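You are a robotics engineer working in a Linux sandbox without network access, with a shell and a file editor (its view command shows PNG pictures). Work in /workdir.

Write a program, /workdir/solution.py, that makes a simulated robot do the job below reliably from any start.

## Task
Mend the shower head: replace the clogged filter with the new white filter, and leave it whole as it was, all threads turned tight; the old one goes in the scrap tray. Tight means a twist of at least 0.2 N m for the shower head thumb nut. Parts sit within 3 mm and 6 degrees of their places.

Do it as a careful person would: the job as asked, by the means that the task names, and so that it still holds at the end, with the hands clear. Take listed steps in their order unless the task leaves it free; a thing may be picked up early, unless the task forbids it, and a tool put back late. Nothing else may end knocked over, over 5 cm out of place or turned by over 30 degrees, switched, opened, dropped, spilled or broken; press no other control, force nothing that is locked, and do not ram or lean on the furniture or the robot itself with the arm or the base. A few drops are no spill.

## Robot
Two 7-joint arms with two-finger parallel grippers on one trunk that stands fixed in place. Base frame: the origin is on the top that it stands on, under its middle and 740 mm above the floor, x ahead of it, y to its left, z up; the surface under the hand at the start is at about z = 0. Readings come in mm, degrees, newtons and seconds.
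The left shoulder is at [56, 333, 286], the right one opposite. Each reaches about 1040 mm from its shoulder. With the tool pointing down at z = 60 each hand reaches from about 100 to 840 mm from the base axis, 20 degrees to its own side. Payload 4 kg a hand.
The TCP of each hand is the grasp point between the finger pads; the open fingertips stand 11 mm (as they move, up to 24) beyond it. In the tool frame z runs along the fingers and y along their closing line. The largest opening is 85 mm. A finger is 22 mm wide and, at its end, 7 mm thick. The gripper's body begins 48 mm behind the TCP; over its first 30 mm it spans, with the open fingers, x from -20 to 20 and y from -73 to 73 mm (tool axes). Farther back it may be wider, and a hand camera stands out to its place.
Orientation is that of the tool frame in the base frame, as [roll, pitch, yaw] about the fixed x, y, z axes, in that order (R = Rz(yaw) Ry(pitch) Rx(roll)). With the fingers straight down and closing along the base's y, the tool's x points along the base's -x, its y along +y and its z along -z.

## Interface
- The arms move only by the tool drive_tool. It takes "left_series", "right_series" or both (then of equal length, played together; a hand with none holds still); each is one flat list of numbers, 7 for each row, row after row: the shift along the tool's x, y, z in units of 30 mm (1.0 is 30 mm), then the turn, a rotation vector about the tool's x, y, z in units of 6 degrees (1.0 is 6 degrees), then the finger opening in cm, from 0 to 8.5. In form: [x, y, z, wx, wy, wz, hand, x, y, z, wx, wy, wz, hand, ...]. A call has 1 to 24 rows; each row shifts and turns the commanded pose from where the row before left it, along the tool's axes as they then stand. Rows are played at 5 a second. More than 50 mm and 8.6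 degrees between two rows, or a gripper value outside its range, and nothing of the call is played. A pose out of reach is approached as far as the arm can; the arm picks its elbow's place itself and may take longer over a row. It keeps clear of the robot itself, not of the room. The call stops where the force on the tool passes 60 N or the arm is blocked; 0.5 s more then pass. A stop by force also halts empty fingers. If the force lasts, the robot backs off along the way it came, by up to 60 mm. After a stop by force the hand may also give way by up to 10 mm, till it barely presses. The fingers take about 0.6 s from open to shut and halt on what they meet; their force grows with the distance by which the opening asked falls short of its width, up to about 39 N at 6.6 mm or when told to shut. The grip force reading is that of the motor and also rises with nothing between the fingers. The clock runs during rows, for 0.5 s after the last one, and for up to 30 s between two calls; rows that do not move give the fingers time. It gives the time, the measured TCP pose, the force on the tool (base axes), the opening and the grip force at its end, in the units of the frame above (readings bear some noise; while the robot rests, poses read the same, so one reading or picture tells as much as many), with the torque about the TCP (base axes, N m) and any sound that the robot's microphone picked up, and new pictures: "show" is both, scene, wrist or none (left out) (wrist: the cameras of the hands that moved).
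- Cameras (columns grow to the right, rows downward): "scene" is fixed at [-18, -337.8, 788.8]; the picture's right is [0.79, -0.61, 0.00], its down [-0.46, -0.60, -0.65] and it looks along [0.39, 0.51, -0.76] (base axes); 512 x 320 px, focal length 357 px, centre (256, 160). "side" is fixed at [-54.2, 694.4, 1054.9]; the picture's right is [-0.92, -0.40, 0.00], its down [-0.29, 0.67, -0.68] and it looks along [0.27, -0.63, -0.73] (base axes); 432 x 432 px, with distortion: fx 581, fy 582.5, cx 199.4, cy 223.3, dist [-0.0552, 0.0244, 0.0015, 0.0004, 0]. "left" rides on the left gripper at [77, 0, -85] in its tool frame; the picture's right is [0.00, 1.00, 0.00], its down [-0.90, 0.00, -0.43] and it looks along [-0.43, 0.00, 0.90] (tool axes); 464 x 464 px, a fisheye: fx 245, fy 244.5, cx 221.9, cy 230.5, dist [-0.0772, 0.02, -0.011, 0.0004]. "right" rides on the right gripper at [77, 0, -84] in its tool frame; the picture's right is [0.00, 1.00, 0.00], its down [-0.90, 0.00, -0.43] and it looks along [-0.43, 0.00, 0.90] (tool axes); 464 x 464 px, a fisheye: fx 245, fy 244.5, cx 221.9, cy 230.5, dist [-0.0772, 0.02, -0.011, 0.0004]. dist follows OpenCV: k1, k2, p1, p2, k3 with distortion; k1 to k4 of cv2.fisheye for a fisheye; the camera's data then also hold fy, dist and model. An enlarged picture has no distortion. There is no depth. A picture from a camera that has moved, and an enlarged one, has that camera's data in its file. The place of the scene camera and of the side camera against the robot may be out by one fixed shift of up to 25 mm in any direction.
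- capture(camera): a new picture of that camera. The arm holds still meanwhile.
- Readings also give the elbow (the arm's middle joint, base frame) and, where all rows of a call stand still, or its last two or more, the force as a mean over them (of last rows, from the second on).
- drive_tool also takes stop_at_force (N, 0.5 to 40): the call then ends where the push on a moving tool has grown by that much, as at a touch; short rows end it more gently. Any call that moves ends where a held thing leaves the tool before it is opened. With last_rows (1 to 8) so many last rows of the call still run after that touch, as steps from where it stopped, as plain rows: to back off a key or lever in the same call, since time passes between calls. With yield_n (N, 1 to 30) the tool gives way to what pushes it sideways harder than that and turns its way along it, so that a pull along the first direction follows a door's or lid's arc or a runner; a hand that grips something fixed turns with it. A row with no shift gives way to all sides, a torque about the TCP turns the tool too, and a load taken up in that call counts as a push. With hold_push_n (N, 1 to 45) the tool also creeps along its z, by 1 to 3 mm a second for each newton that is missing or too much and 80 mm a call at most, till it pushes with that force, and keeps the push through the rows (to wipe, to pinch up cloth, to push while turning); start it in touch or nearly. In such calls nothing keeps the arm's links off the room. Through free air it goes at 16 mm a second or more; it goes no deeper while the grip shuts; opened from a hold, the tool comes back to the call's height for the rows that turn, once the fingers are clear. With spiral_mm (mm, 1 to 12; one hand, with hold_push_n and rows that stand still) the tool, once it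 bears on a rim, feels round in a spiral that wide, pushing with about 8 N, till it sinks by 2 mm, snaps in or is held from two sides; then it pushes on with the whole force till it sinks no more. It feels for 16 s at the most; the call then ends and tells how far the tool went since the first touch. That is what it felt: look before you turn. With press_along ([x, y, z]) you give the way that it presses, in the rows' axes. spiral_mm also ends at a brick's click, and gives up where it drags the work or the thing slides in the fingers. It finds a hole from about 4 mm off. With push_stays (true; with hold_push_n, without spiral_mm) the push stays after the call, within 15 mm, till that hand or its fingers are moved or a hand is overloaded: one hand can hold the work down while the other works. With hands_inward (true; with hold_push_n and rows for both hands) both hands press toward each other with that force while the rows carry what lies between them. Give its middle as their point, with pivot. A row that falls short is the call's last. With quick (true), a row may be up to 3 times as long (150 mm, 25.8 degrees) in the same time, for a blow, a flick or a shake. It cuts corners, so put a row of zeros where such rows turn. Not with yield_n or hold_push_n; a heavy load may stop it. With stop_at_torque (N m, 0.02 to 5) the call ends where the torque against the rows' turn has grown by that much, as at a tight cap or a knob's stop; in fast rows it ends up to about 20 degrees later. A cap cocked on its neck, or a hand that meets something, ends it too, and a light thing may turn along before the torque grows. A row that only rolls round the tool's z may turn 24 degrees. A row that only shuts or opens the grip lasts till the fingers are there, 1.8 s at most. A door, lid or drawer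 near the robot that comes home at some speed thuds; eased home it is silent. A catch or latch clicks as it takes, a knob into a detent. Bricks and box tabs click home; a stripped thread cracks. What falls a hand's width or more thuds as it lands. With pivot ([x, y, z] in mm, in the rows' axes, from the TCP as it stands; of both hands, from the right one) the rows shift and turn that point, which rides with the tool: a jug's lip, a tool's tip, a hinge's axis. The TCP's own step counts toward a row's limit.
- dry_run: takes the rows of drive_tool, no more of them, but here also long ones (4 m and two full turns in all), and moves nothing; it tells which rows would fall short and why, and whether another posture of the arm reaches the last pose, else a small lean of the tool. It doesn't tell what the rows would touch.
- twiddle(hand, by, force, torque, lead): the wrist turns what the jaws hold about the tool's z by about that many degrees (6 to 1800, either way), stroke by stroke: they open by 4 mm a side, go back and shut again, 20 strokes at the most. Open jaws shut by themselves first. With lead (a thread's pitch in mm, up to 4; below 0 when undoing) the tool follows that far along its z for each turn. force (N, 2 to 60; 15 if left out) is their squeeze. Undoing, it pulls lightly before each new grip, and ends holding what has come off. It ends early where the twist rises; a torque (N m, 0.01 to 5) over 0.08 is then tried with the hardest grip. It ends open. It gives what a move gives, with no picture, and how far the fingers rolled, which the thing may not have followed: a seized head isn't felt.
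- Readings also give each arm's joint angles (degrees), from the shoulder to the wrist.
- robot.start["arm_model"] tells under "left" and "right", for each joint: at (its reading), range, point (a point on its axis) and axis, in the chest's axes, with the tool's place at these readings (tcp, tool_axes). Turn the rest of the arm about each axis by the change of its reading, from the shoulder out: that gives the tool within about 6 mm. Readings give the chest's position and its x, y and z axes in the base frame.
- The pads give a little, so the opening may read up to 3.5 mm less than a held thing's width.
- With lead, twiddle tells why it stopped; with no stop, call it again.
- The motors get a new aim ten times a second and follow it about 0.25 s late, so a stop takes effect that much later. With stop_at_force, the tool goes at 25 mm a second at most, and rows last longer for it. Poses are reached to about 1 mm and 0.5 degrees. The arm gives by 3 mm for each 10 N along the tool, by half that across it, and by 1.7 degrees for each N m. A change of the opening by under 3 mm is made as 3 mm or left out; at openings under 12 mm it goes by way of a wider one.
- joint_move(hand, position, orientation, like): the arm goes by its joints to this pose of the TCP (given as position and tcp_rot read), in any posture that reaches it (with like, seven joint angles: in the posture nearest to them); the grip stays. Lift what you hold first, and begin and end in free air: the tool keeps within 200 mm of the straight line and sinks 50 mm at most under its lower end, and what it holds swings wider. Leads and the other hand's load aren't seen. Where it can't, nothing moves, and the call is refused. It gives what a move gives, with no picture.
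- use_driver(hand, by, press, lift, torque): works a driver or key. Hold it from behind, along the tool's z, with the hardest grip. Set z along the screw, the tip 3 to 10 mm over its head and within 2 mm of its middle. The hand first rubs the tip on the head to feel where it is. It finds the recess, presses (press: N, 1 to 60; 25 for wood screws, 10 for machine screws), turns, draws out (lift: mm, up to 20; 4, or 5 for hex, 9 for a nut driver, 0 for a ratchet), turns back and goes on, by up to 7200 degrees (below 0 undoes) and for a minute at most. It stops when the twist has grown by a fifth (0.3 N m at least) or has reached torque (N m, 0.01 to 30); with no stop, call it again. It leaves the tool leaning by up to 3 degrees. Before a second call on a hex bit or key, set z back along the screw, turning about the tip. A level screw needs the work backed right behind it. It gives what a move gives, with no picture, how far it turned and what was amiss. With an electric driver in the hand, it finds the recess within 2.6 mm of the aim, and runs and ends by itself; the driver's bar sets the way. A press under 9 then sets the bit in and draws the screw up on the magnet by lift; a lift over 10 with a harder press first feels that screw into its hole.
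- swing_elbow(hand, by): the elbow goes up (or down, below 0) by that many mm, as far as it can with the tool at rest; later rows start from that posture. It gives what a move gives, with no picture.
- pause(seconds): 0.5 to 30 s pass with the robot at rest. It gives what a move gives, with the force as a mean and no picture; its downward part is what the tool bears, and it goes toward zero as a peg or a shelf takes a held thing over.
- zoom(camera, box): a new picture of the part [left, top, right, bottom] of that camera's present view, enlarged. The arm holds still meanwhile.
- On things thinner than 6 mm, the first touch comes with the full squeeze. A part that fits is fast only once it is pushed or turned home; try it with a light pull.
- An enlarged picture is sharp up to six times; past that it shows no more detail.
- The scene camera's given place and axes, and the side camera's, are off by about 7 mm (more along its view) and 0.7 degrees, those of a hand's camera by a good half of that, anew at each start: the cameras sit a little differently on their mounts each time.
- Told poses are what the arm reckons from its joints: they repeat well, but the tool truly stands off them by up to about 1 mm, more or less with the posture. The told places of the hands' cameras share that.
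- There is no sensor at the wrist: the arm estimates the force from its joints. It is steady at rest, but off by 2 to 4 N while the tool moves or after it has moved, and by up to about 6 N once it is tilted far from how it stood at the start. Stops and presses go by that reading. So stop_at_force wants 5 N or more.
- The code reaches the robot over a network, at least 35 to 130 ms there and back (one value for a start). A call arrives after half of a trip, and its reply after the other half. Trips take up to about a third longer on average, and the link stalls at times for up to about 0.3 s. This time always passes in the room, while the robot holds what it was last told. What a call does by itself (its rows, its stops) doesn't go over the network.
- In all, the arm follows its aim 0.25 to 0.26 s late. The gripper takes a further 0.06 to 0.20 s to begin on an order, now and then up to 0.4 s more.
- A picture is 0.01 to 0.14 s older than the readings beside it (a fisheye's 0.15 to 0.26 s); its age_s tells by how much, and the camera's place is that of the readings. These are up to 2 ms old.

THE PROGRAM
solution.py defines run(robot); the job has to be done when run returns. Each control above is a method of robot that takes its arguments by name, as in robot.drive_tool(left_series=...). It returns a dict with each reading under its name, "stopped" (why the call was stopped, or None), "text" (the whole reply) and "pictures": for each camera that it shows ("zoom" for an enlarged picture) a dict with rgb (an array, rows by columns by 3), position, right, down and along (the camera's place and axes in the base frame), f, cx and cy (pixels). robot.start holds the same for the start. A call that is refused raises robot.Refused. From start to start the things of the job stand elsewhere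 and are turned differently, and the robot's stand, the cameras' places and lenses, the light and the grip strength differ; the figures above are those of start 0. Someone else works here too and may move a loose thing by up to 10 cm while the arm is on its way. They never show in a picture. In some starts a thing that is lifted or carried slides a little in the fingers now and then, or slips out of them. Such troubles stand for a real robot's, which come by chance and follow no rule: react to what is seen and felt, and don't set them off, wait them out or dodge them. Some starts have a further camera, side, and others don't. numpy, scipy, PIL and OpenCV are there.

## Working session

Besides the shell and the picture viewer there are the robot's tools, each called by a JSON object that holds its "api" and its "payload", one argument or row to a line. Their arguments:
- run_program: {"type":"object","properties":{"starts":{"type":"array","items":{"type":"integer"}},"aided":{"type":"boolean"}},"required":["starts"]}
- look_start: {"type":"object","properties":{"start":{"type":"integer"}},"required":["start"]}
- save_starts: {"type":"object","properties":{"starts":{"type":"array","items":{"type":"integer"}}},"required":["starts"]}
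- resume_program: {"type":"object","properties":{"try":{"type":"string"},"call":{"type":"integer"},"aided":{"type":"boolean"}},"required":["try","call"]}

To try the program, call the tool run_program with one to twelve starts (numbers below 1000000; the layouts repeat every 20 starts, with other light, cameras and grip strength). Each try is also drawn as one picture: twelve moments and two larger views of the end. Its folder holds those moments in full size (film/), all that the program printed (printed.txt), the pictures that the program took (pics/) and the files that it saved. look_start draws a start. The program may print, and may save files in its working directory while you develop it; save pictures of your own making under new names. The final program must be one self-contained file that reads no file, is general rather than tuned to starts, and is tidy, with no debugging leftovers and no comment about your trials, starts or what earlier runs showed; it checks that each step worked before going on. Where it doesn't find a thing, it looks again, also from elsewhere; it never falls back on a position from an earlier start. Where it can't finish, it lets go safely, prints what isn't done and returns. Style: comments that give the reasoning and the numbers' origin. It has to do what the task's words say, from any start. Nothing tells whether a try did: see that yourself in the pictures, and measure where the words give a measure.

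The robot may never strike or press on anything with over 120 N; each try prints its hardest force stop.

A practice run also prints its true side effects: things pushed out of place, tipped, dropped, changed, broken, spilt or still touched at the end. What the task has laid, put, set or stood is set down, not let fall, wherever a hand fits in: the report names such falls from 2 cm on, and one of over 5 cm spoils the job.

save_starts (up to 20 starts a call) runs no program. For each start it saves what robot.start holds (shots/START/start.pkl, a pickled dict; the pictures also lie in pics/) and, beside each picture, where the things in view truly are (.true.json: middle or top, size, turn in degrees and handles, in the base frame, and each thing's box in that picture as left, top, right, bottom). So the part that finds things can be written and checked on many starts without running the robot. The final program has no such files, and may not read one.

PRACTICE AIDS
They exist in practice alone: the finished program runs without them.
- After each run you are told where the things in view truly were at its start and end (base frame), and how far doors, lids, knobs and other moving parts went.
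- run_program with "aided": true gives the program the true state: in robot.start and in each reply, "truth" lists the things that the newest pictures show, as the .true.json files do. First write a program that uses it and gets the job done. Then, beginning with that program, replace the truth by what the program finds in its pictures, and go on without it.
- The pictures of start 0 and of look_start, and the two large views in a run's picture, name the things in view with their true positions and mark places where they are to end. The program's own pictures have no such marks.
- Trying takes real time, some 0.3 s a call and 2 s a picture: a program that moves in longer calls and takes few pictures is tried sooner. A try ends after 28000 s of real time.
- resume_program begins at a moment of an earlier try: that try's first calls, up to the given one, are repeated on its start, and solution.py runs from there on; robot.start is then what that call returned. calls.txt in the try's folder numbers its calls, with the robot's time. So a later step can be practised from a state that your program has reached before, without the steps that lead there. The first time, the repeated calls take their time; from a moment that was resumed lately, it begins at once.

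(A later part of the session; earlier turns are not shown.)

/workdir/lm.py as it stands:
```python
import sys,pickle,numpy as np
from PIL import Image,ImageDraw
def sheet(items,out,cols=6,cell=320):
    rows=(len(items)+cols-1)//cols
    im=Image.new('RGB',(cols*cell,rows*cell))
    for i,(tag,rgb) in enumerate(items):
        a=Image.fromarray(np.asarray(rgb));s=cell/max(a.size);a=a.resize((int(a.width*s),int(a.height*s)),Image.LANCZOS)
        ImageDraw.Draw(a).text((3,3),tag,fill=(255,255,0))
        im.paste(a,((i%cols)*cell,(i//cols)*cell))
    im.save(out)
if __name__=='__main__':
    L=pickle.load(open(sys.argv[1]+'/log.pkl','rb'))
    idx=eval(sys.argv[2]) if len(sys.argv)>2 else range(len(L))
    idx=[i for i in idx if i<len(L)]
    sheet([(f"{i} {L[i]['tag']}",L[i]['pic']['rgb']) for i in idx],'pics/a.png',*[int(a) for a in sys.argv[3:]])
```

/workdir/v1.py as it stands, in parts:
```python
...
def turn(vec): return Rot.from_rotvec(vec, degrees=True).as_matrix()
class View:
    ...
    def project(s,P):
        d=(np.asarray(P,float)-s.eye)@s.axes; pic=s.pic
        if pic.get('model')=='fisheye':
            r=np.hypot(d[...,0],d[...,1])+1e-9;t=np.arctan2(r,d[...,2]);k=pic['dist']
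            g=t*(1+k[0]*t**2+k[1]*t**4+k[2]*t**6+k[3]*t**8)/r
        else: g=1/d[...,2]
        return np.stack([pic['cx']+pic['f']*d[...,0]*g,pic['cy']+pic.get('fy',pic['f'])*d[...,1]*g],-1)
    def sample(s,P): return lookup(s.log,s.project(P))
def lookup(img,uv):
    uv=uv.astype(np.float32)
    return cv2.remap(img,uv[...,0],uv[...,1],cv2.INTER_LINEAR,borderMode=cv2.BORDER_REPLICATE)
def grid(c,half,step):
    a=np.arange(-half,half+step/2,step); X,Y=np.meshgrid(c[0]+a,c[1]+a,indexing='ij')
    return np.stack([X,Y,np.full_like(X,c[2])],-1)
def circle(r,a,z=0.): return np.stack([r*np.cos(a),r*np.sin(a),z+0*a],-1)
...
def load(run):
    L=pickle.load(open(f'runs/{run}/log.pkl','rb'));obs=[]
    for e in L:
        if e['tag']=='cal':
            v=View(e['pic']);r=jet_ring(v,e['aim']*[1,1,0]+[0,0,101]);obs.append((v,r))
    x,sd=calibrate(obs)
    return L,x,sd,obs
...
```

View /workdir/pics/a.png

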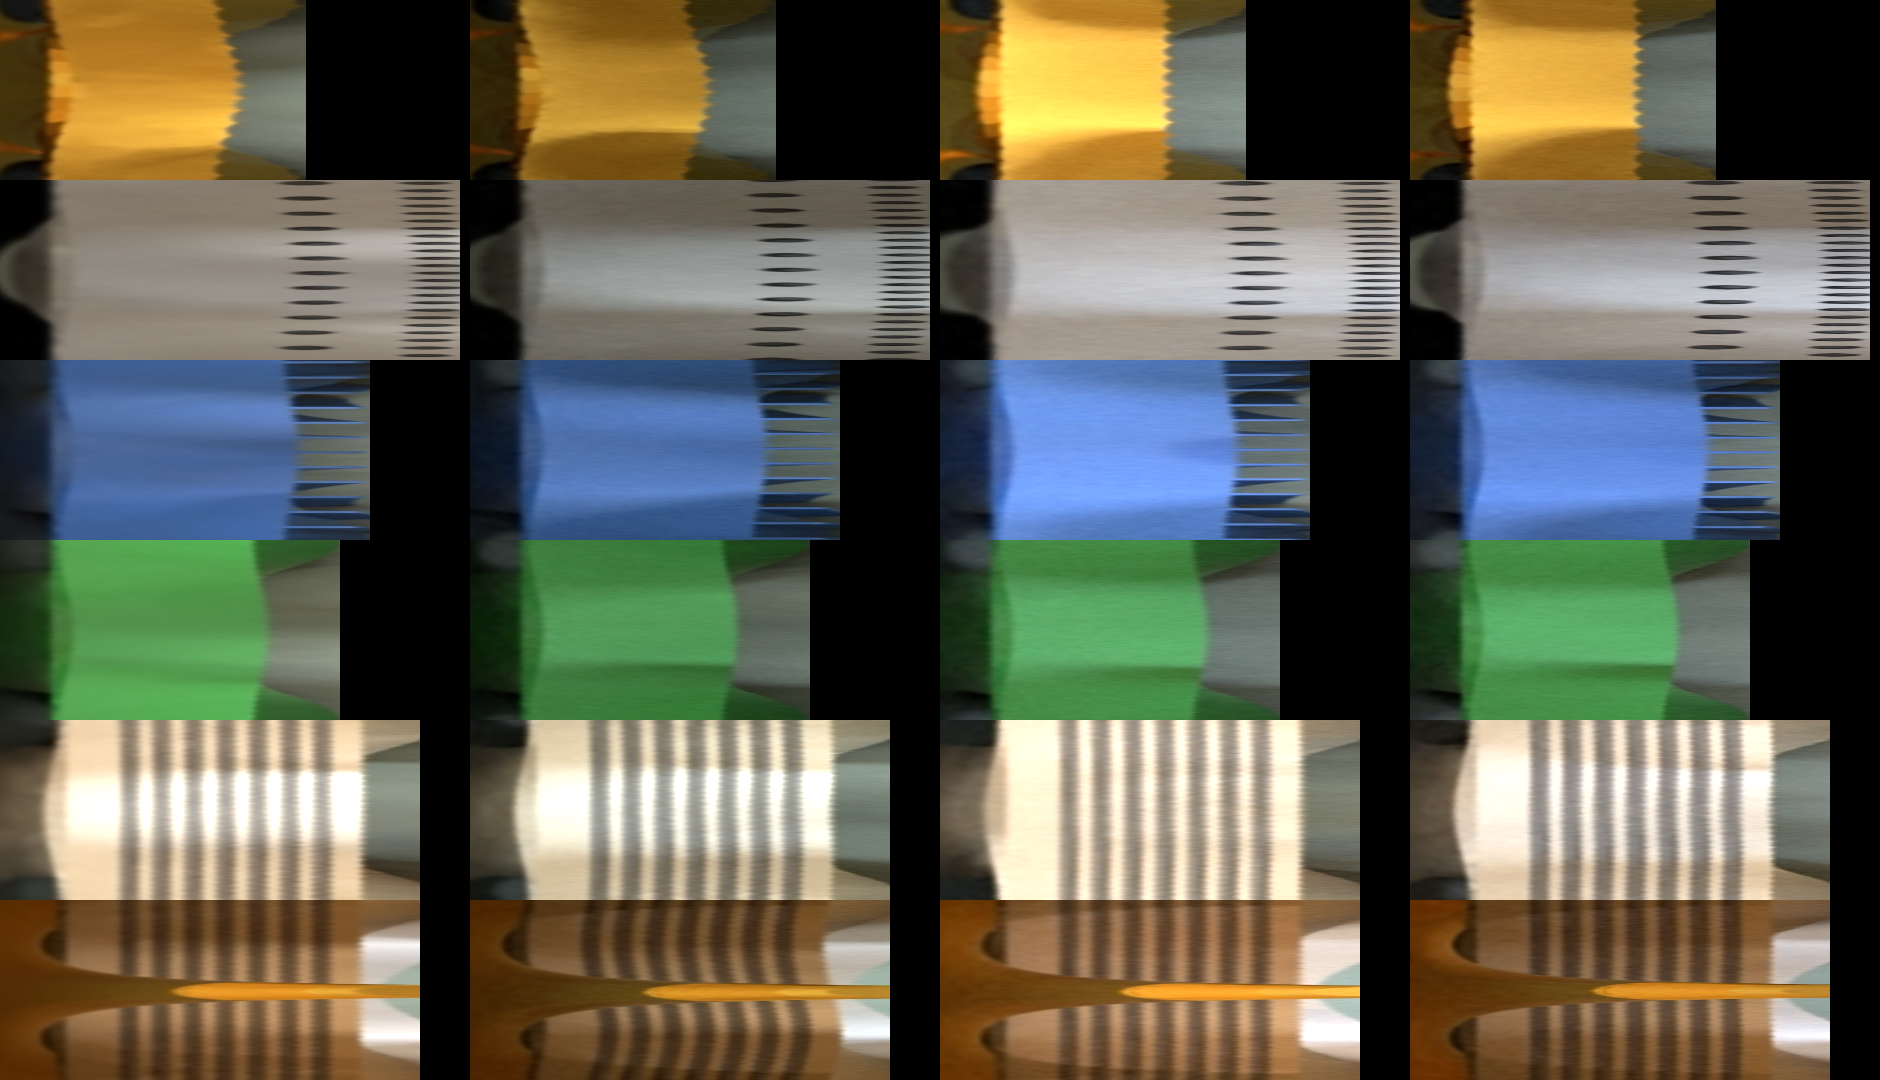

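```bash
cd /workdir && cat > v2.py <<'EOF'
from v1 import *
from collections import namedtuple
import time
Part=namedtuple('Part','name radius height rims')
# rim: radius, level, side (0 all,1 near,-1 far), sign, count
BORE=(4.45,-0.6,0,0,24)
def ring(r,h): return [(r,0,0,0,64),(r,-h,1,0,64),BORE]
GROOVES=[(r+1.6*k,0,0,s,24) for k in (0,2,4,6) for r,s in ((8.0,-1),(8.85,1))]
NUT=Part('nut',13.3,14,ring(13.3,14))
FACE=Part('face',28.1,40,[(27.1,0,1,0,48),(28.1,-1,0,0,96),(28.1,-40,1,0,64),BORE])
WHEEL=Part('wheel',20,11,ring(16.55,11))
LIM=Part('limiter',14.75,11,ring(14.75,11))
NEW=Part('white',20,12,ring(20,12)+GROOVES)
OLD=Part('clogged',20,12,ring(20,12)+GROOVES)
def outline(part,top,eye):
    out=[]
    for k,(r,z,side,sign,n) in enumerate(part.rims):
        a=(np.arange(n)+0.38*k)*2*np.pi/n
        p=circle(r,a,z);o=circle(1,a);to=eye-top-p
        facing=(o*to).sum(1)/np.linalg.norm(to,axis=1)
        keep=(side*facing>0.08)|(side==0)
        out.append(np.c_[p,o,np.full(n,sign)][keep])
    out=np.concatenate(out);return out[:,:3],out[:,3:6],out[:,6]
def drawn(v,pts,outw,pose):
    R=turn([pose[3],pose[4],0]);P=pts@R.T+pose[:3]
    uv=v.project(P);t=v.project(P+0.1*np.cross([0,0,1],outw)@R.T)-uv
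    n=np.stack([-t[:,1],t[:,0]],1)/np.linalg.norm(t,axis=1,keepdims=True)
    n*=np.sign(((v.project(P+0.1*outw@R.T)-uv)*n).sum(1))[:,None]
    return uv,n
def contrast(img,uv,n,sign,gap):
    d=lookup(img,uv+gap*n)-lookup(img,uv-gap*n)
    return np.where(sign==0,np.linalg.norm(d,axis=-1),np.maximum(sign*d.sum(-1)/3**.5,0))
def fit(v,part,guesses,reach,dbg=None):
    soft=cv2.GaussianBlur(v.log,(0,0),1.5);best=(-1,)
    for g in guesses:
        g=np.array(g,float)
        pts,outw,sign=outline(part,g,v.eye);uv,n=drawn(v,pts,outw,np.r_[g,0,0])
        ppm=v.pic['f']/np.linalg.norm(g-v.eye)
        shifts=grid([0,0,0],reach,2/ppm).reshape(-1,3);shifts=shifts[np.linalg.norm(shifts,axis=1)<=reach]
        duv=v.project(g+shifts)-v.project(g)
        s=np.log1p(contrast(soft,uv+duv[:,None],n,sign,2)/0.06).mean(1)
        if s.max()>best[0]: best=(s.max(),g+shifts[s.argmax()])
    pose=np.r_[best[1],0,0];start=pose.copy();img=cv2.GaussianBlur(v.log,(0,0),1.0)
    for window in (5,4,3,3):
        pts,outw,sign=outline(part,pose[:3],v.eye);uv,n=drawn(v,pts,outw,pose)
        off=np.arange(-window,window+.1,.25)
        c=contrast(img,uv+off[:,None,None]*n,n,sign,1.2)
        k=c.argmax(0);peak=c.max(0);good=(k>0)&(k<len(off)-1)&(peak>0.05)
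        edge=uv+off[k,None]*n;w=good*np.minimum(peak/0.15,1)
        def res(x):
            P=pts@turn([x[3],x[4],0]).T+x[:3]
            return np.r_[w*((v.project(P)-edge)*n).sum(1),(x-start)*[.1,.1,.1,.15,.15]]
        pose=least_squares(res,pose,loss='cauchy',f_scale=0.8).x
    uv,n=drawn(v,pts,outw,pose);err=((uv-edge)*n).sum(1)
    hit=good&(abs(err)<max(1.2,0.25*ppm))
    if dbg is not None: dbg.update(uv=uv,hit=hit,score=best[0],start=start)
    return pose,hit.mean()
def chroma(l): return np.stack([l[...,0]-l[...,1],l[...,2]-l[...,1]],-1)
def tint(v,part,top):
    a=np.linspace(0,2*np.pi,40,endpoint=False)
    P=np.stack([circle(r,a) for r in np.linspace(6.5,min(part.rims[0][0],17)-1.5,5)])+top
    return np.median(chroma(v.sample(P)).reshape(-1,2),0)
def draw(v,d,tag):
    im=v.pic['rgb'].copy();im=np.clip(im*1.3,0,255).astype(np.uint8)
    for (u,w),h in zip(d['uv'],d['hit']): cv2.circle(im,(int(u*8),int(w*8)),10,(0,255,255) if h else (255,0,0),-1,cv2.LINE_AA,3)
    return tag,im
if __name__=='__main__':
    from lm import sheet
    np.set_printoptions(suppress=True,precision=2,linewidth=200)
    rng=np.random.default_rng(0);items=[]
    for run in ['006_start19','006_start5','006_start18','006_start7']:
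        L,x,sd,obs=load(run)
        sv=View(L[0]['pic'],x[:6]);H=np.r_[x[6:8],9]
        matc=np.median(chroma(sv.sample(grid(H+[30,200,0],100,4))).reshape(-1,2),0);print(run,'mat',matc)
        for i,e in enumerate(L):
            for part in (NUT,FACE,WHEEL,LIM,NEW,OLD):
                if part.name in e['tag'] and e['tag'].split()[0] in('held','held2','put','over','held3') or (part is NUT and i in (1,2,7,11)):
                    t=[t for t in e['truth'] if part.name in t['name']]
                    if not t: continue
                    t=t[0];top=np.array(t['centre'])+[0,0,part.height/2]
                    if np.linalg.norm(top-e['aim'])>15: continue
                    v=View(e['pic'],x[:6]);d={};t0=time.time()
                    g=top+np.r_[rng.uniform(-4,4,2),0]
                    pose,sup=fit(v,part,[g],8,d)
                    print('  %2d %-22s'%(i,e['tag']),pose-np.r_[top,0,0],'sup %.2f score %.2f'%(sup,d['score']),'tint',tint(v,part,pose[:3])-matc,'%.2fs'%(time.time()-t0),'ppm %.1f'%(v.pic['f']/np.linalg.norm(top-v.eye)))
                    if run=='006_start18': items.append(draw(v,d,e['tag']))
    sheet(items,'pics/a.png',6,320)
EOF
python v2.py
```

```text
006_start19 mat [-0.07 -0.09]
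   1 cal                    [-2.64 -1.82 -4.64  0.19  5.09] sup 0.58 score 2.15 tint [ 0.42 -0.92] 0.03s ppm 4.8
   2 cal                    [-0.07 -2.47 -2.72 -3.48  0.41] sup 0.61 score 2.36 tint [ 0.48 -1.04] 0.03s ppm 4.8
   7 unscrew 8              [-0.52  1.96  2.87  3.91  0.81] sup 0.58 score 1.95 tint [ 0.49 -1.06] 0.04s ppm 5.9
  11 nut off                [-0.5  -2.02 -2.1  -1.87 -0.06] sup 0.63 score 2.04 tint [ 0.49 -1.06] 0.03s ppm 4.8
  12 held2 nut              [ 0.86 -0.93  0.72 -0.15  0.6 ] sup 0.60 score 2.09 tint [ 0.38 -0.85] 0.03s ppm 6.0
  13 put nut                [ 0.46 -1.    0.3   0.13  0.96] sup 0.72 score 2.29 tint [ 0.42 -0.91] 0.04s ppm 6.3
  15 over spray face        [ 0.29 -0.21  1.43 -0.13 -0.73] sup 0.65 score 1.24 tint [ 0.16 -0.03] 0.03s ppm 4.2
  16 held spray face        [ 0.34 -0.63  1.46  0.02 -0.46] sup 0.62 score 1.84 tint [ 0.15 -0.02] 0.03s ppm 3.5
  17 held2 spray face       [ 1.34 -0.44  1.62  0.09  1.46] sup 0.64 score 1.60 tint [ 0.14 -0.01] 0.03s ppm 3.5
  18 put spray face         [ 1.73 -0.57  2.2  -0.2   1.85] sup 0.67 score 1.34 tint [0.14 0.  ] 0.03s ppm 4.1
  20 over swirl wheel       [-0.42 -0.57 -0.63  0.42 -0.3 ] sup 0.64 score 1.72 tint [-0.21  0.43] 0.03s ppm 5.2
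  21 held swirl wheel       [ 0.57 -0.55  0.27  0.26 -0.62] sup 0.78 score 1.98 tint [-0.12  0.36] 0.03s ppm 4.9
  22 held2 swirl wheel      [ 0.01 -0.86  0.61 -0.06  0.2 ] sup 0.81 score 2.10 tint [-0.16  0.43] 0.02s ppm 4.8
  23 put swirl wheel        [ 0.54 -0.94  0.09 -0.11 -0.03] sup 0.89 score 2.13 tint [-0.22  0.46] 0.03s ppm 5.2
  25 over flow limiter      [ 2.94 -1.4   5.07 -0.58 -2.47] sup 0.54 score 1.73 tint [-0.48 -0.62] 0.05s ppm 6.1
  26 held flow limiter      [ 1.23 -0.34  2.2  -0.06  0.25] sup 0.84 score 2.13 tint [-0.31 -0.38] 0.04s ppm 5.9
  27 held2 flow limiter     [ 0.94 -1.17  2.32  0.05  0.14] sup 0.88 score 1.76 tint [-0.28 -0.35] 0.04s ppm 5.9
  28 put flow limiter       [ 1.51 -0.31  2.23  0.02  0.31] sup 0.99 score 2.02 tint [-0.5  -0.53] 0.04s ppm 6.1
  30 over clogged filter    [ 0.16 -0.71  0.14  0.01 -0.3 ] sup 0.82 score 1.91 tint [ 0.39 -0.36] 0.06s ppm 5.4
  31 held clogged filter    [ 0.42 -0.72  1.01 -0.15 -0.8 ] sup 0.82 score 1.60 tint [ 0.36 -0.28] 0.07s ppm 5.0
  32 held2 clogged filter   [ 0.43 -0.48  0.81  0.1  -0.13] sup 0.76 score 1.69 tint [ 0.36 -0.28] 0.05s ppm 5.0
  35 over white filter      [ 0.15 -0.72  0.79 -0.01 -0.06] sup 1.00 score 2.33 tint [ 0.17 -0.06] 0.05s ppm 5.3
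  41 over flow limiter      [ 1.66 -0.24  2.57  0.23  0.21] sup 0.97 score 1.93 tint [-0.51 -0.54] 0.04s ppm 6.1
  42 held flow limiter      [ 1.39 -0.33  1.48 -0.31  0.28] sup 0.85 score 1.73 tint [-0.27 -0.35] 0.04s ppm 5.9
  44 held3 flow limiter     [ 1.38 -0.47  1.58 -0.17  0.2 ] sup 0.82 score 1.89 tint [-0.31 -0.38] 0.04s ppm 5.9
006_start5 mat [-0.12 -0.07]
   1 cal                    [-1.07 -0.85 -2.26 -0.17  2.33] sup 0.63 score 2.16 tint [ 0.42 -0.92] 0.03s ppm 5.1
   2 cal                    [ 0.17 -1.9  -1.59 -2.66  0.11] sup 0.61 score 2.29 tint [ 0.48 -1.04] 0.05s ppm 5.0
   7 unscrew 8              [-0.71 -1.39 -0.03  0.7  -0.66] sup 0.65 score 2.13 tint [ 0.49 -1.08] 0.04s ppm 6.3
  11 nut off                [ 0.19 -1.63 -0.17  0.01  0.58] sup 0.64 score 2.03 tint [ 0.49 -1.07] 0.03s ppm 5.1
  12 held2 nut              [-0.79  0.11 -1.    0.55  0.98] sup 0.69 score 2.09 tint [ 0.46 -1.03] 0.04s ppm 6.2
  13 put nut                [-1.08  0.2  -2.64  0.57  4.11] sup 0.68 score 2.26 tint [ 0.41 -0.91] 0.05s ppm 6.6
  15 over spray face        [ 0.31 -0.86  1.59 -0.12 -1.11] sup 0.68 score 1.29 tint [ 0.18 -0.06] 0.03s ppm 4.4
  16 held spray face        [-0.17  0.18  0.97  0.14 -0.93] sup 0.66 score 1.94 tint [ 0.17 -0.05] 0.02s ppm 3.8
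  17 held2 spray face       [-0.52  0.41 -3.34  0.19  1.47] sup 0.59 score 1.52 tint [ 0.16 -0.03] 0.03s ppm 3.7
  18 put spray face         [1.24 0.53 2.06 0.13 1.33] sup 0.70 score 1.40 tint [ 0.14 -0.  ] 0.03s ppm 4.4
  20 over swirl wheel       [-0.21 -0.44  0.17 -0.21 -1.26] sup 0.63 score 1.74 tint [-0.18  0.37] 0.03s ppm 5.5
  21 held swirl wheel       [-0.24 -0.51  0.73 -0.86 -0.95] sup 0.72 score 2.03 tint [-0.03  0.25] 0.03s ppm 5.2
  22 held2 swirl wheel      [ 0.09 -0.25  0.65 -0.74 -0.73] sup 0.85 score 2.19 tint [-0.14  0.4 ] 0.02s ppm 5.2
  23 put swirl wheel        [-0.2  -0.14 -0.43  0.2  -0.37] sup 0.89 score 2.23 tint [-0.21  0.46] 0.02s ppm 5.5
  25 over flow limiter      [ 1.26 -0.71  2.18 -0.34 -0.17] sup 0.68 score 1.93 tint [-0.45 -0.64] 0.03s ppm 6.5
  26 held flow limiter      [ 0.41 -0.72  1.82  0.09 -0.32] sup 0.81 score 2.14 tint [-0.18 -0.3 ] 0.03s ppm 6.3
  27 held2 flow limiter     [ 0.68  0.65  2.12  0.02 -0.18] sup 0.88 score 1.89 tint [-0.38 -0.56] 0.03s ppm 6.3
  28 put flow limiter       [ 1.95  0.24  2.22  0.01 -0.28] sup 0.96 score 1.94 tint [-0.47 -0.51] 0.03s ppm 6.4
  30 over clogged filter    [ 0.27 -0.15  0.76 -0.04 -0.51] sup 0.83 score 1.92 tint [ 0.41 -0.38] 0.06s ppm 5.7
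  31 held clogged filter    [-0.24 -0.58  0.99 -0.59 -0.85] sup 0.83 score 1.52 tint [ 0.36 -0.26] 0.05s ppm 5.3
  32 held2 clogged filter   [-0.67 -0.99  1.07  0.02 -0.79] sup 0.75 score 1.46 tint [ 0.35 -0.25] 0.06s ppm 5.4
  35 over white filter      [ 0.06 -0.7   1.07 -0.06 -0.58] sup 1.00 score 2.01 tint [ 0.16 -0.05] 0.06s ppm 5.6
  36 held white filter      [ 0.11 -0.74  1.64  0.24 -0.66] sup 0.95 score 1.81 tint [ 0.19 -0.08] 0.06s ppm 5.4
  38 held3 white filter     [-0.09 -0.44  0.64  0.21 -0.65] sup 0.96 score 1.83 tint [ 0.2  -0.09] 0.06s ppm 5.4
006_start18 mat [-0.1  -0.03]
   1 cal                    [-3.69 -0.32 -4.76 -0.97  5.84] sup 0.58 score 2.27 tint [ 0.39 -0.85] 0.04s ppm 4.7
   2 cal                    [-1.14 -2.28 -3.23 -3.49  0.56] sup 0.57 score 2.36 tint [ 0.49 -1.02] 0.03s ppm 4.8
   7 unscrew 8              [-1.57  0.24  1.01  2.11 -0.49] sup 0.70 score 2.01 tint [ 0.49 -1.05] 0.03s ppm 5.8
  11 nut off                [-0.99 -1.26 -0.82 -0.45 -0.1 ] sup 0.63 score 2.17 tint [ 0.49 -1.05] 0.02s ppm 4.8
  12 held2 nut              [-1.86  0.14 -1.37  0.53  0.71] sup 0.64 score 2.04 tint [ 0.48 -1.04] 0.03s ppm 6.0
  13 put nut                [-1.38 -0.55 -2.09  0.74  3.14] sup 0.74 score 2.27 tint [ 0.37 -0.82] 0.04s ppm 6.3
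  15 over spray face        [-0.64 -0.04  1.21 -0.02 -0.8 ] sup 0.74 score 1.30 tint [ 0.16 -0.05] 0.03s ppm 4.1
  16 held spray face        [ 0.88  0.75  1.51 -0.63  2.5 ] sup 0.61 score 1.82 tint [ 0.15 -0.05] 0.03s ppm 3.5
  17 held2 spray face       [-0.41  0.12  0.88 -0.62 -0.08] sup 0.66 score 1.73 tint [ 0.16 -0.05] 0.02s ppm 3.5
  18 put spray face         [-0.98 -0.41  1.3   0.09 -0.49] sup 0.77 score 1.89 tint [ 0.14 -0.01] 0.03s ppm 4.1
  20 over swirl wheel       [-1.1   0.01 -0.38  0.03 -0.41] sup 0.65 score 1.68 tint [-0.17  0.37] 0.02s ppm 5.2
  21 held swirl wheel       [-1.46 -0.29  0.66  0.1  -0.16] sup 0.75 score 2.12 tint [-0.04  0.26] 0.02s ppm 4.8
  22 held2 swirl wheel      [-1.35 -0.2   0.56  0.25 -0.32] sup 0.88 score 2.30 tint [-0.06  0.31] 0.02s ppm 4.8
  23 put swirl wheel        [-0.82 -0.58 -0.32 -0.11 -0.01] sup 0.89 score 2.38 tint [-0.21  0.44] 0.03s ppm 5.2
  25 over flow limiter      [ 0.61 -0.27  2.59  0.55  0.12] sup 0.62 score 1.91 tint [-0.44 -0.55] 0.03s ppm 6.1
  26 held flow limiter      [-0.52  0.04  1.93 -0.91  0.32] sup 0.82 score 1.92 tint [-0.18 -0.32] 0.03s ppm 5.9
  27 held2 flow limiter     [ 0.58  0.3   1.93 -0.99 -0.01] sup 0.88 score 2.00 tint [-0.32 -0.52] 0.03s ppm 5.8
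  28 put flow limiter       [0.36 0.31 2.04 0.03 0.27] sup 0.93 score 2.08 tint [-0.48 -0.5 ] 0.03s ppm 6.1
  30 over clogged filter    [-1.07  0.15 -0.05  0.01 -0.22] sup 0.82 score 1.92 tint [ 0.38 -0.31] 0.05s ppm 5.5
  31 held clogged filter    [-0.83  0.17  0.52 -0.34 -0.4 ] sup 0.79 score 1.58 tint [ 0.33 -0.2 ] 0.05s ppm 5.0
  32 held2 clogged filter   [-1.08 -0.33  0.66 -0.02 -0.43] sup 0.83 score 1.41 tint [ 0.33 -0.23] 0.05s ppm 5.0
  35 over white filter      [-0.99 -0.41  0.4  -0.06 -0.23] sup 1.00 score 2.51 tint [ 0.18 -0.09] 0.05s ppm 5.3
  36 held white filter      [-0.8   0.24  0.95 -0.27 -0.29] sup 0.95 score 1.85 tint [ 0.19 -0.1 ] 0.05s ppm 5.0
  38 held3 white filter     [-1.55 -0.36  0.42 -0.25 -0.23] sup 0.92 score 1.98 tint [ 0.19 -0.1 ] 0.05s ppm 5.0
006_start7 mat [-0.1  -0.04]
   1 cal                    [-1.3   0.13 -0.31  0.45  0.65] sup 0.66 score 2.21 tint [ 0.41 -0.89] 0.03s ppm 5.2
   2 cal                    [-0.27 -0.54 -1.37 -1.68  0.2 ] sup 0.72 score 2.42 tint [ 0.49 -1.03] 0.03s ppm 5.2
   7 unscrew 8              [-1.46 -0.31  1.27  1.54 -0.63] sup 0.70 score 2.09 tint [ 0.5  -1.05] 0.03s ppm 6.5
  11 nut off                [-0.72 -1.17 -0.03 -1.06  0.06] sup 0.63 score 2.07 tint [ 0.49 -1.04] 0.03s ppm 5.4
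  12 held2 nut              [-1.06  0.1   0.52  0.83  0.3 ] sup 0.68 score 1.96 tint [ 0.46 -1.01] 0.03s ppm 6.7
  13 put nut                [-1.86  0.4  -1.78 -0.11  3.15] sup 0.76 score 2.25 tint [ 0.37 -0.83] 0.04s ppm 6.8
  15 over spray face        [-0.52  0.03  2.08  0.15 -1.25] sup 0.69 score 1.33 tint [ 0.17 -0.06] 0.03s ppm 4.5
  16 held spray face        [-1.1   0.19  1.65  0.01 -0.93] sup 0.63 score 1.84 tint [ 0.16 -0.04] 0.03s ppm 4.0
  17 held2 spray face       [-1.51  0.52 -2.77  0.16  1.53] sup 0.47 score 1.40 tint [ 0.16 -0.04] 0.03s ppm 3.9
  18 put spray face         [0.94 0.4  2.38 0.03 1.4 ] sup 0.70 score 1.62 tint [ 0.14 -0.02] 0.03s ppm 4.5
  20 over swirl wheel       [-0.02  0.42  0.41 -0.32 -0.81] sup 0.66 score 1.74 tint [-0.18  0.38] 0.03s ppm 5.6
  21 held swirl wheel       [-0.45  0.7   0.3  -0.37 -0.48] sup 0.72 score 1.90 tint [-0.05  0.26] 0.03s ppm 5.4
  22 held2 swirl wheel      [-0.71 -0.01  0.29  0.07 -0.55] sup 0.86 score 2.17 tint [-0.13  0.4 ] 0.03s ppm 5.4
  23 put swirl wheel        [-0.86  0.28  0.04 -0.15 -0.31] sup 0.85 score 2.31 tint [-0.22  0.47] 0.02s ppm 5.6
  25 over flow limiter      [ 2.32  0.65  5.08  0.16 -3.22] sup 0.68 score 1.81 tint [-0.44 -0.64] 0.04s ppm 6.7
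  26 held flow limiter      [0.62 0.16 2.39 0.14 0.1 ] sup 0.81 score 1.96 tint [-0.2  -0.31] 0.04s ppm 6.5
  27 held2 flow limiter     [-0.17  0.65  2.09  0.06  0.18] sup 0.88 score 2.04 tint [-0.36 -0.51] 0.04s ppm 6.6
  28 put flow limiter       [ 0.3   0.79  2.45 -0.04 -0.26] sup 0.92 score 2.07 tint [-0.51 -0.54] 0.03s ppm 6.6
  30 over clogged filter    [-0.57  0.45  0.59  0.01 -0.58] sup 0.85 score 1.88 tint [ 0.4  -0.36] 0.06s ppm 5.8
  31 held clogged filter    [-0.59 -0.22  1.31  1.   -0.74] sup 0.79 score 1.83 tint [ 0.37 -0.27] 0.06s ppm 5.5
  32 held2 clogged filter   [-0.56  0.4   0.89  0.13 -0.89] sup 0.77 score 1.84 tint [ 0.35 -0.26] 0.05s ppm 5.6
  35 over white filter      [-0.57  0.41  0.88 -0.02 -0.49] sup 1.00 score 2.48 tint [ 0.15 -0.03] 0.06s ppm 5.7
  36 held white filter      [-0.69  0.39  0.81  0.41 -0.64] sup 0.91 score 2.02 tint [ 0.19 -0.08] 0.05s ppm 5.5
  38 held3 white filter     [-1.14  0.59  1.1   0.43 -0.67] sup 0.94 score 2.07 tint [ 0.19 -0.09] 0.05s ppm 5.4
```

View /workdir/pics/a.png

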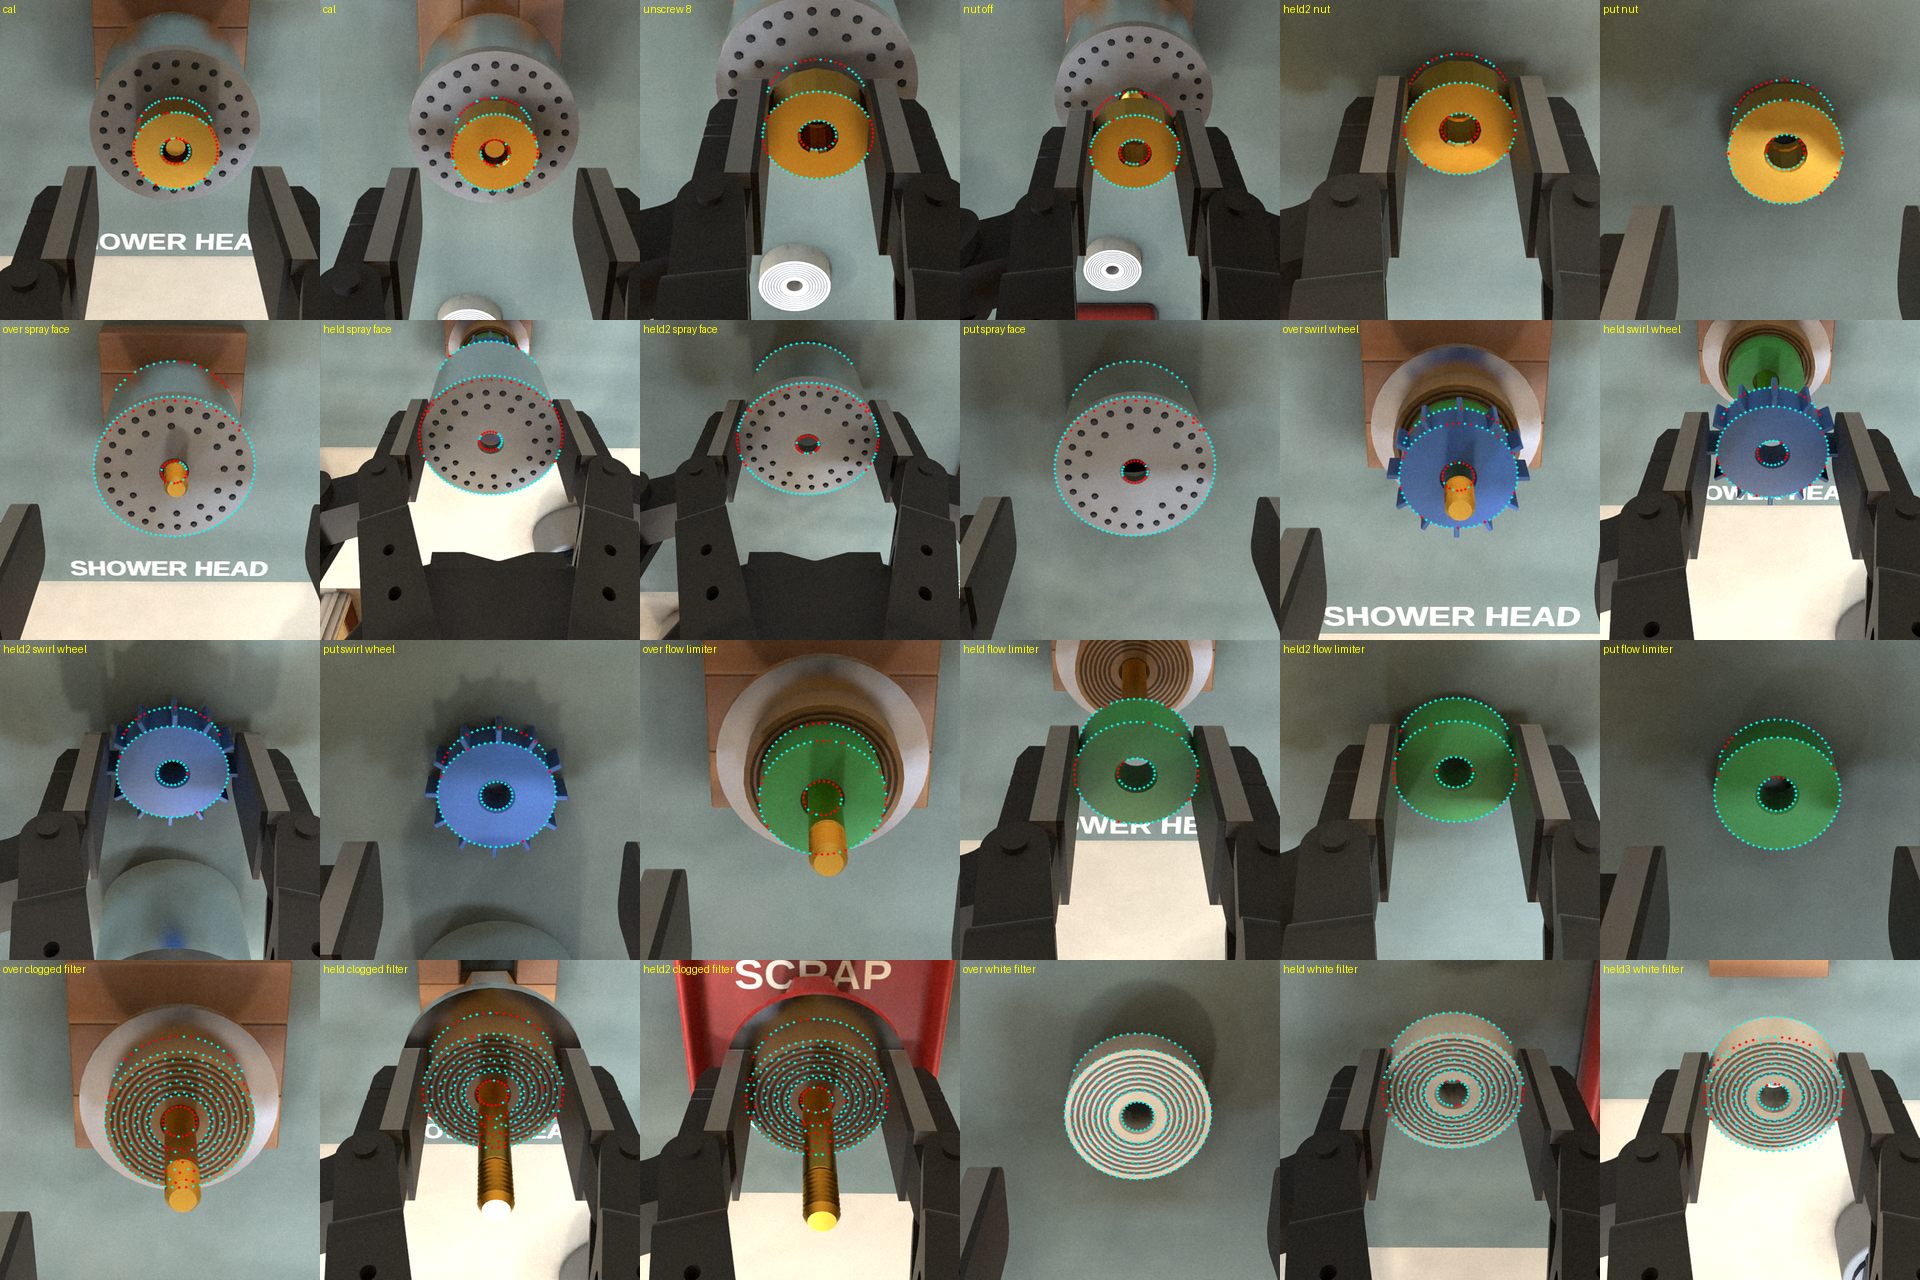

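```bash
cd /workdir && cat > p2.py <<'EOF'
from v2 import *
from lm import sheet
np.set_printoptions(suppress=True,precision=2,linewidth=200)
init={'nut':[(13.3,0,0,0,96),(13.3,-11,1,0,96),(4.4,-0.6,0,0,32)],
'face':[(28.1,0,0,0,96),(28.1,-2,1,0,96),(27.8,-40,1,0,96),(4.45,-0.9,0,0,32)],
'wheel':[(16.55,0,0,0,96),(16.55,-11,1,0,96),(4.45,-.6,0,0,32)],
'limiter':[(15,0,0,0,96),(15,-11,1,0,96),(4.45,-.6,0,0,32)],
'white':[(20,0,0,0,96),(20,-12,1,0,96),(4.45,-.6,0,0,32)]+GROOVES}
Hs={'nut':14,'face':40,'wheel':11,'limiter':11,'white':12}
data={r:load(r) for r in ['006_start19','006_start5','006_start18','006_start7']}
items=[]
for name,rims in init.items():
    pics=[]
    for run,(L,x,sd,obs) in data.items():
        for i,e in enumerate(L):
            k=e['tag'].split()[0]
            if (name in e['tag'] and k in('put','over','held','held3')) or (name=='nut' and k=='cal'):
                t=[t for t in e['truth'] if name in t['name']]
                if not t: continue
                top=np.array(t[0]['centre'],float)
                top[2]=t[0]['foot_top_z'][0]+Hs[name] if not k.startswith('held') else top[2]+Hs[name]/2
                if np.linalg.norm(top-e['aim'])>15: continue
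                pics.append((View(e['pic'],x[:6]),top,not k.startswith('held'),e['tag']))
    rims=[list(r) for r in rims]
    for it in range(3):
        part=Part(name,0,0,rims);E=[]
        for v,top,fixed,tag in pics:
            d={};pose,sup=fit(v,part,[top],3,d)
            if it==2 and len([1 for t in items if name in t[0]])<4 and v is pics[len([1 for t in items if name in t[0]])+(2 if name=='nut' else 0)][0]: items.append(draw(v,d,name+tag))
            img=cv2.GaussianBlur(v.log,(0,0),1.0);ee=[]
            for k,rim in enumerate(rims):
                pts,outw,sign=outline(Part('',0,0,[rim]),pose[:3],v.eye);uv,n=drawn(v,pts,outw,pose)
                off=np.arange(-4,4.1,.25) if rim[3]==0 else np.arange(-2.5,2.6,.25)
                c=contrast(img,uv+off[:,None,None]*n,n,sign,1.2);j=c.argmax(0);good=(j>0)&(j<len(off)-1)&(c.max(0)>.05)
                ee.append((outw[good],(uv+off[j,None]*n)[good],n[good]))
            E.append((pose,ee))
        nr=len(rims)
        def res(y):
            out=[]
            for p,((v,top,fixed,tag),(pose,ee)) in enumerate(zip(pics,E)):
                q=y[2*nr+3*p:2*nr+3*p+3]
                out.append([(q[2]-top[2])*(20 if fixed else 4)])
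                for k,(o,edge,n) in enumerate(ee):
                    out.append(((v.project(q+o*y[2*k]+[0,0,y[2*k+1]])-edge)*n).sum(1))
            out.append([100*y[1]]+[100*y[2*k+1] for k in range(nr) if rims[k][3]])
            return np.concatenate(out)
        y0=np.r_[np.array(rims)[:,:2].ravel(),np.concatenate([t for _,t,_,_ in pics])]
        y0[2*nr:]=np.concatenate([v.eye+(pose[:3]-v.eye)*(top[2]-v.eye[2])/(pose[2]-v.eye[2]) for (v,top,_,_),(pose,_) in zip(pics,E)])
        y=least_squares(res,y0,loss='soft_l1',f_scale=0.7,max_nfev=15).x
        for k in range(nr): rims[k][:2]=y[2*k:2*k+2]
    print(name,len(pics),np.array(rims)[:,:2].tolist().__repr__() if 0 else np.array(rims)[:,:2].round(2).tolist())
    print('   dz',np.array([pose[2]-top[2] for (v,top,_,_),(pose,_) in zip(pics,E)]))
    print('   tilt',np.array([pose[4] for pose,_ in E]))
sheet(items,'pics/a.png',5,380)
EOF
time python p2.py
```

```text
nut 20 [[13.33, 0.0], [13.34, -10.17], [4.16, -0.53]]
   dz [-1.01 -0.17 -0.99 -0.08  0.46 -0.3   0.3  -0.15  0.27  0.39 -0.24 -0.58 -0.56 -0.42 -0.19  0.44  0.04 -0.15  0.66  0.29]
   tilt [-0.25  0.28 -0.03 -0.02  0.27 -0.52  0.12 -0.51  0.06 -0.27  0.   -0.02  0.2  -0.14  0.08 -0.54 -0.05 -0.39  0.13 -0.41]
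face 12 [[28.09, 0.0], [28.44, 1.07], [28.22, -40.63], [4.52, -0.47]]
   dz [-0.05 -0.16 -0.25  0.09 -0.63 -0.24 -0.32 -0.47 -0.24  0.84  0.04  0.03]
   tilt [-0.16  0.23  0.33 -0.55 -0.26  0.02 -0.23  0.54  0.06 -0.93 -0.2  -0.  ]
wheel 12 [[16.57, 0.0], [16.46, -11.54], [4.63, -0.83]]
   dz [-0.54 -0.14  0.26  0.29  0.31 -0.23 -0.24  0.48 -0.1   0.66  0.07  0.19]
   tilt [-0.24 -0.33  0.08 -0.85 -0.66 -0.24 -0.23 -0.16  0.07 -0.84 -0.43 -0.14]
limiter 15 [[15.05, -0.0], [15.08, -11.17], [4.61, -0.83]]
   dz [ 2.16 -0.02 -0.38 -0.1  -0.68 -0.56 -0.39 -0.16 -0.19 -0.1  -0.21 -0.59  2.63  0.45 -0.02]
   tilt [-2.25  0.34  0.45  0.34  0.37  0.17 -0.07 -0.26 -0.22  0.29  0.12  0.22 -3.07  0.16 -0.08]
white 10 [[20.08, -0.0], [20.13, -12.19], [4.53, -0.67], [8.03, 0.0], [8.9, -0.0], [11.25, 0.0], [12.11, -0.0], [14.47, 0.0], [15.31, -0.0], [17.67, 0.0], [18.54, -0.0]]
   dz [-0.03  0.28  0.98  0.04 -0.46  0.23 -0.26  0.08  0.16  0.45]
   tilt [ 0.17 -0.33 -0.4  -0.43  0.06 -0.   -0.01 -0.25 -0.39 -0.4 ]
real	0m16.111s
user	0m20.459s
sys	0m0.372s
```

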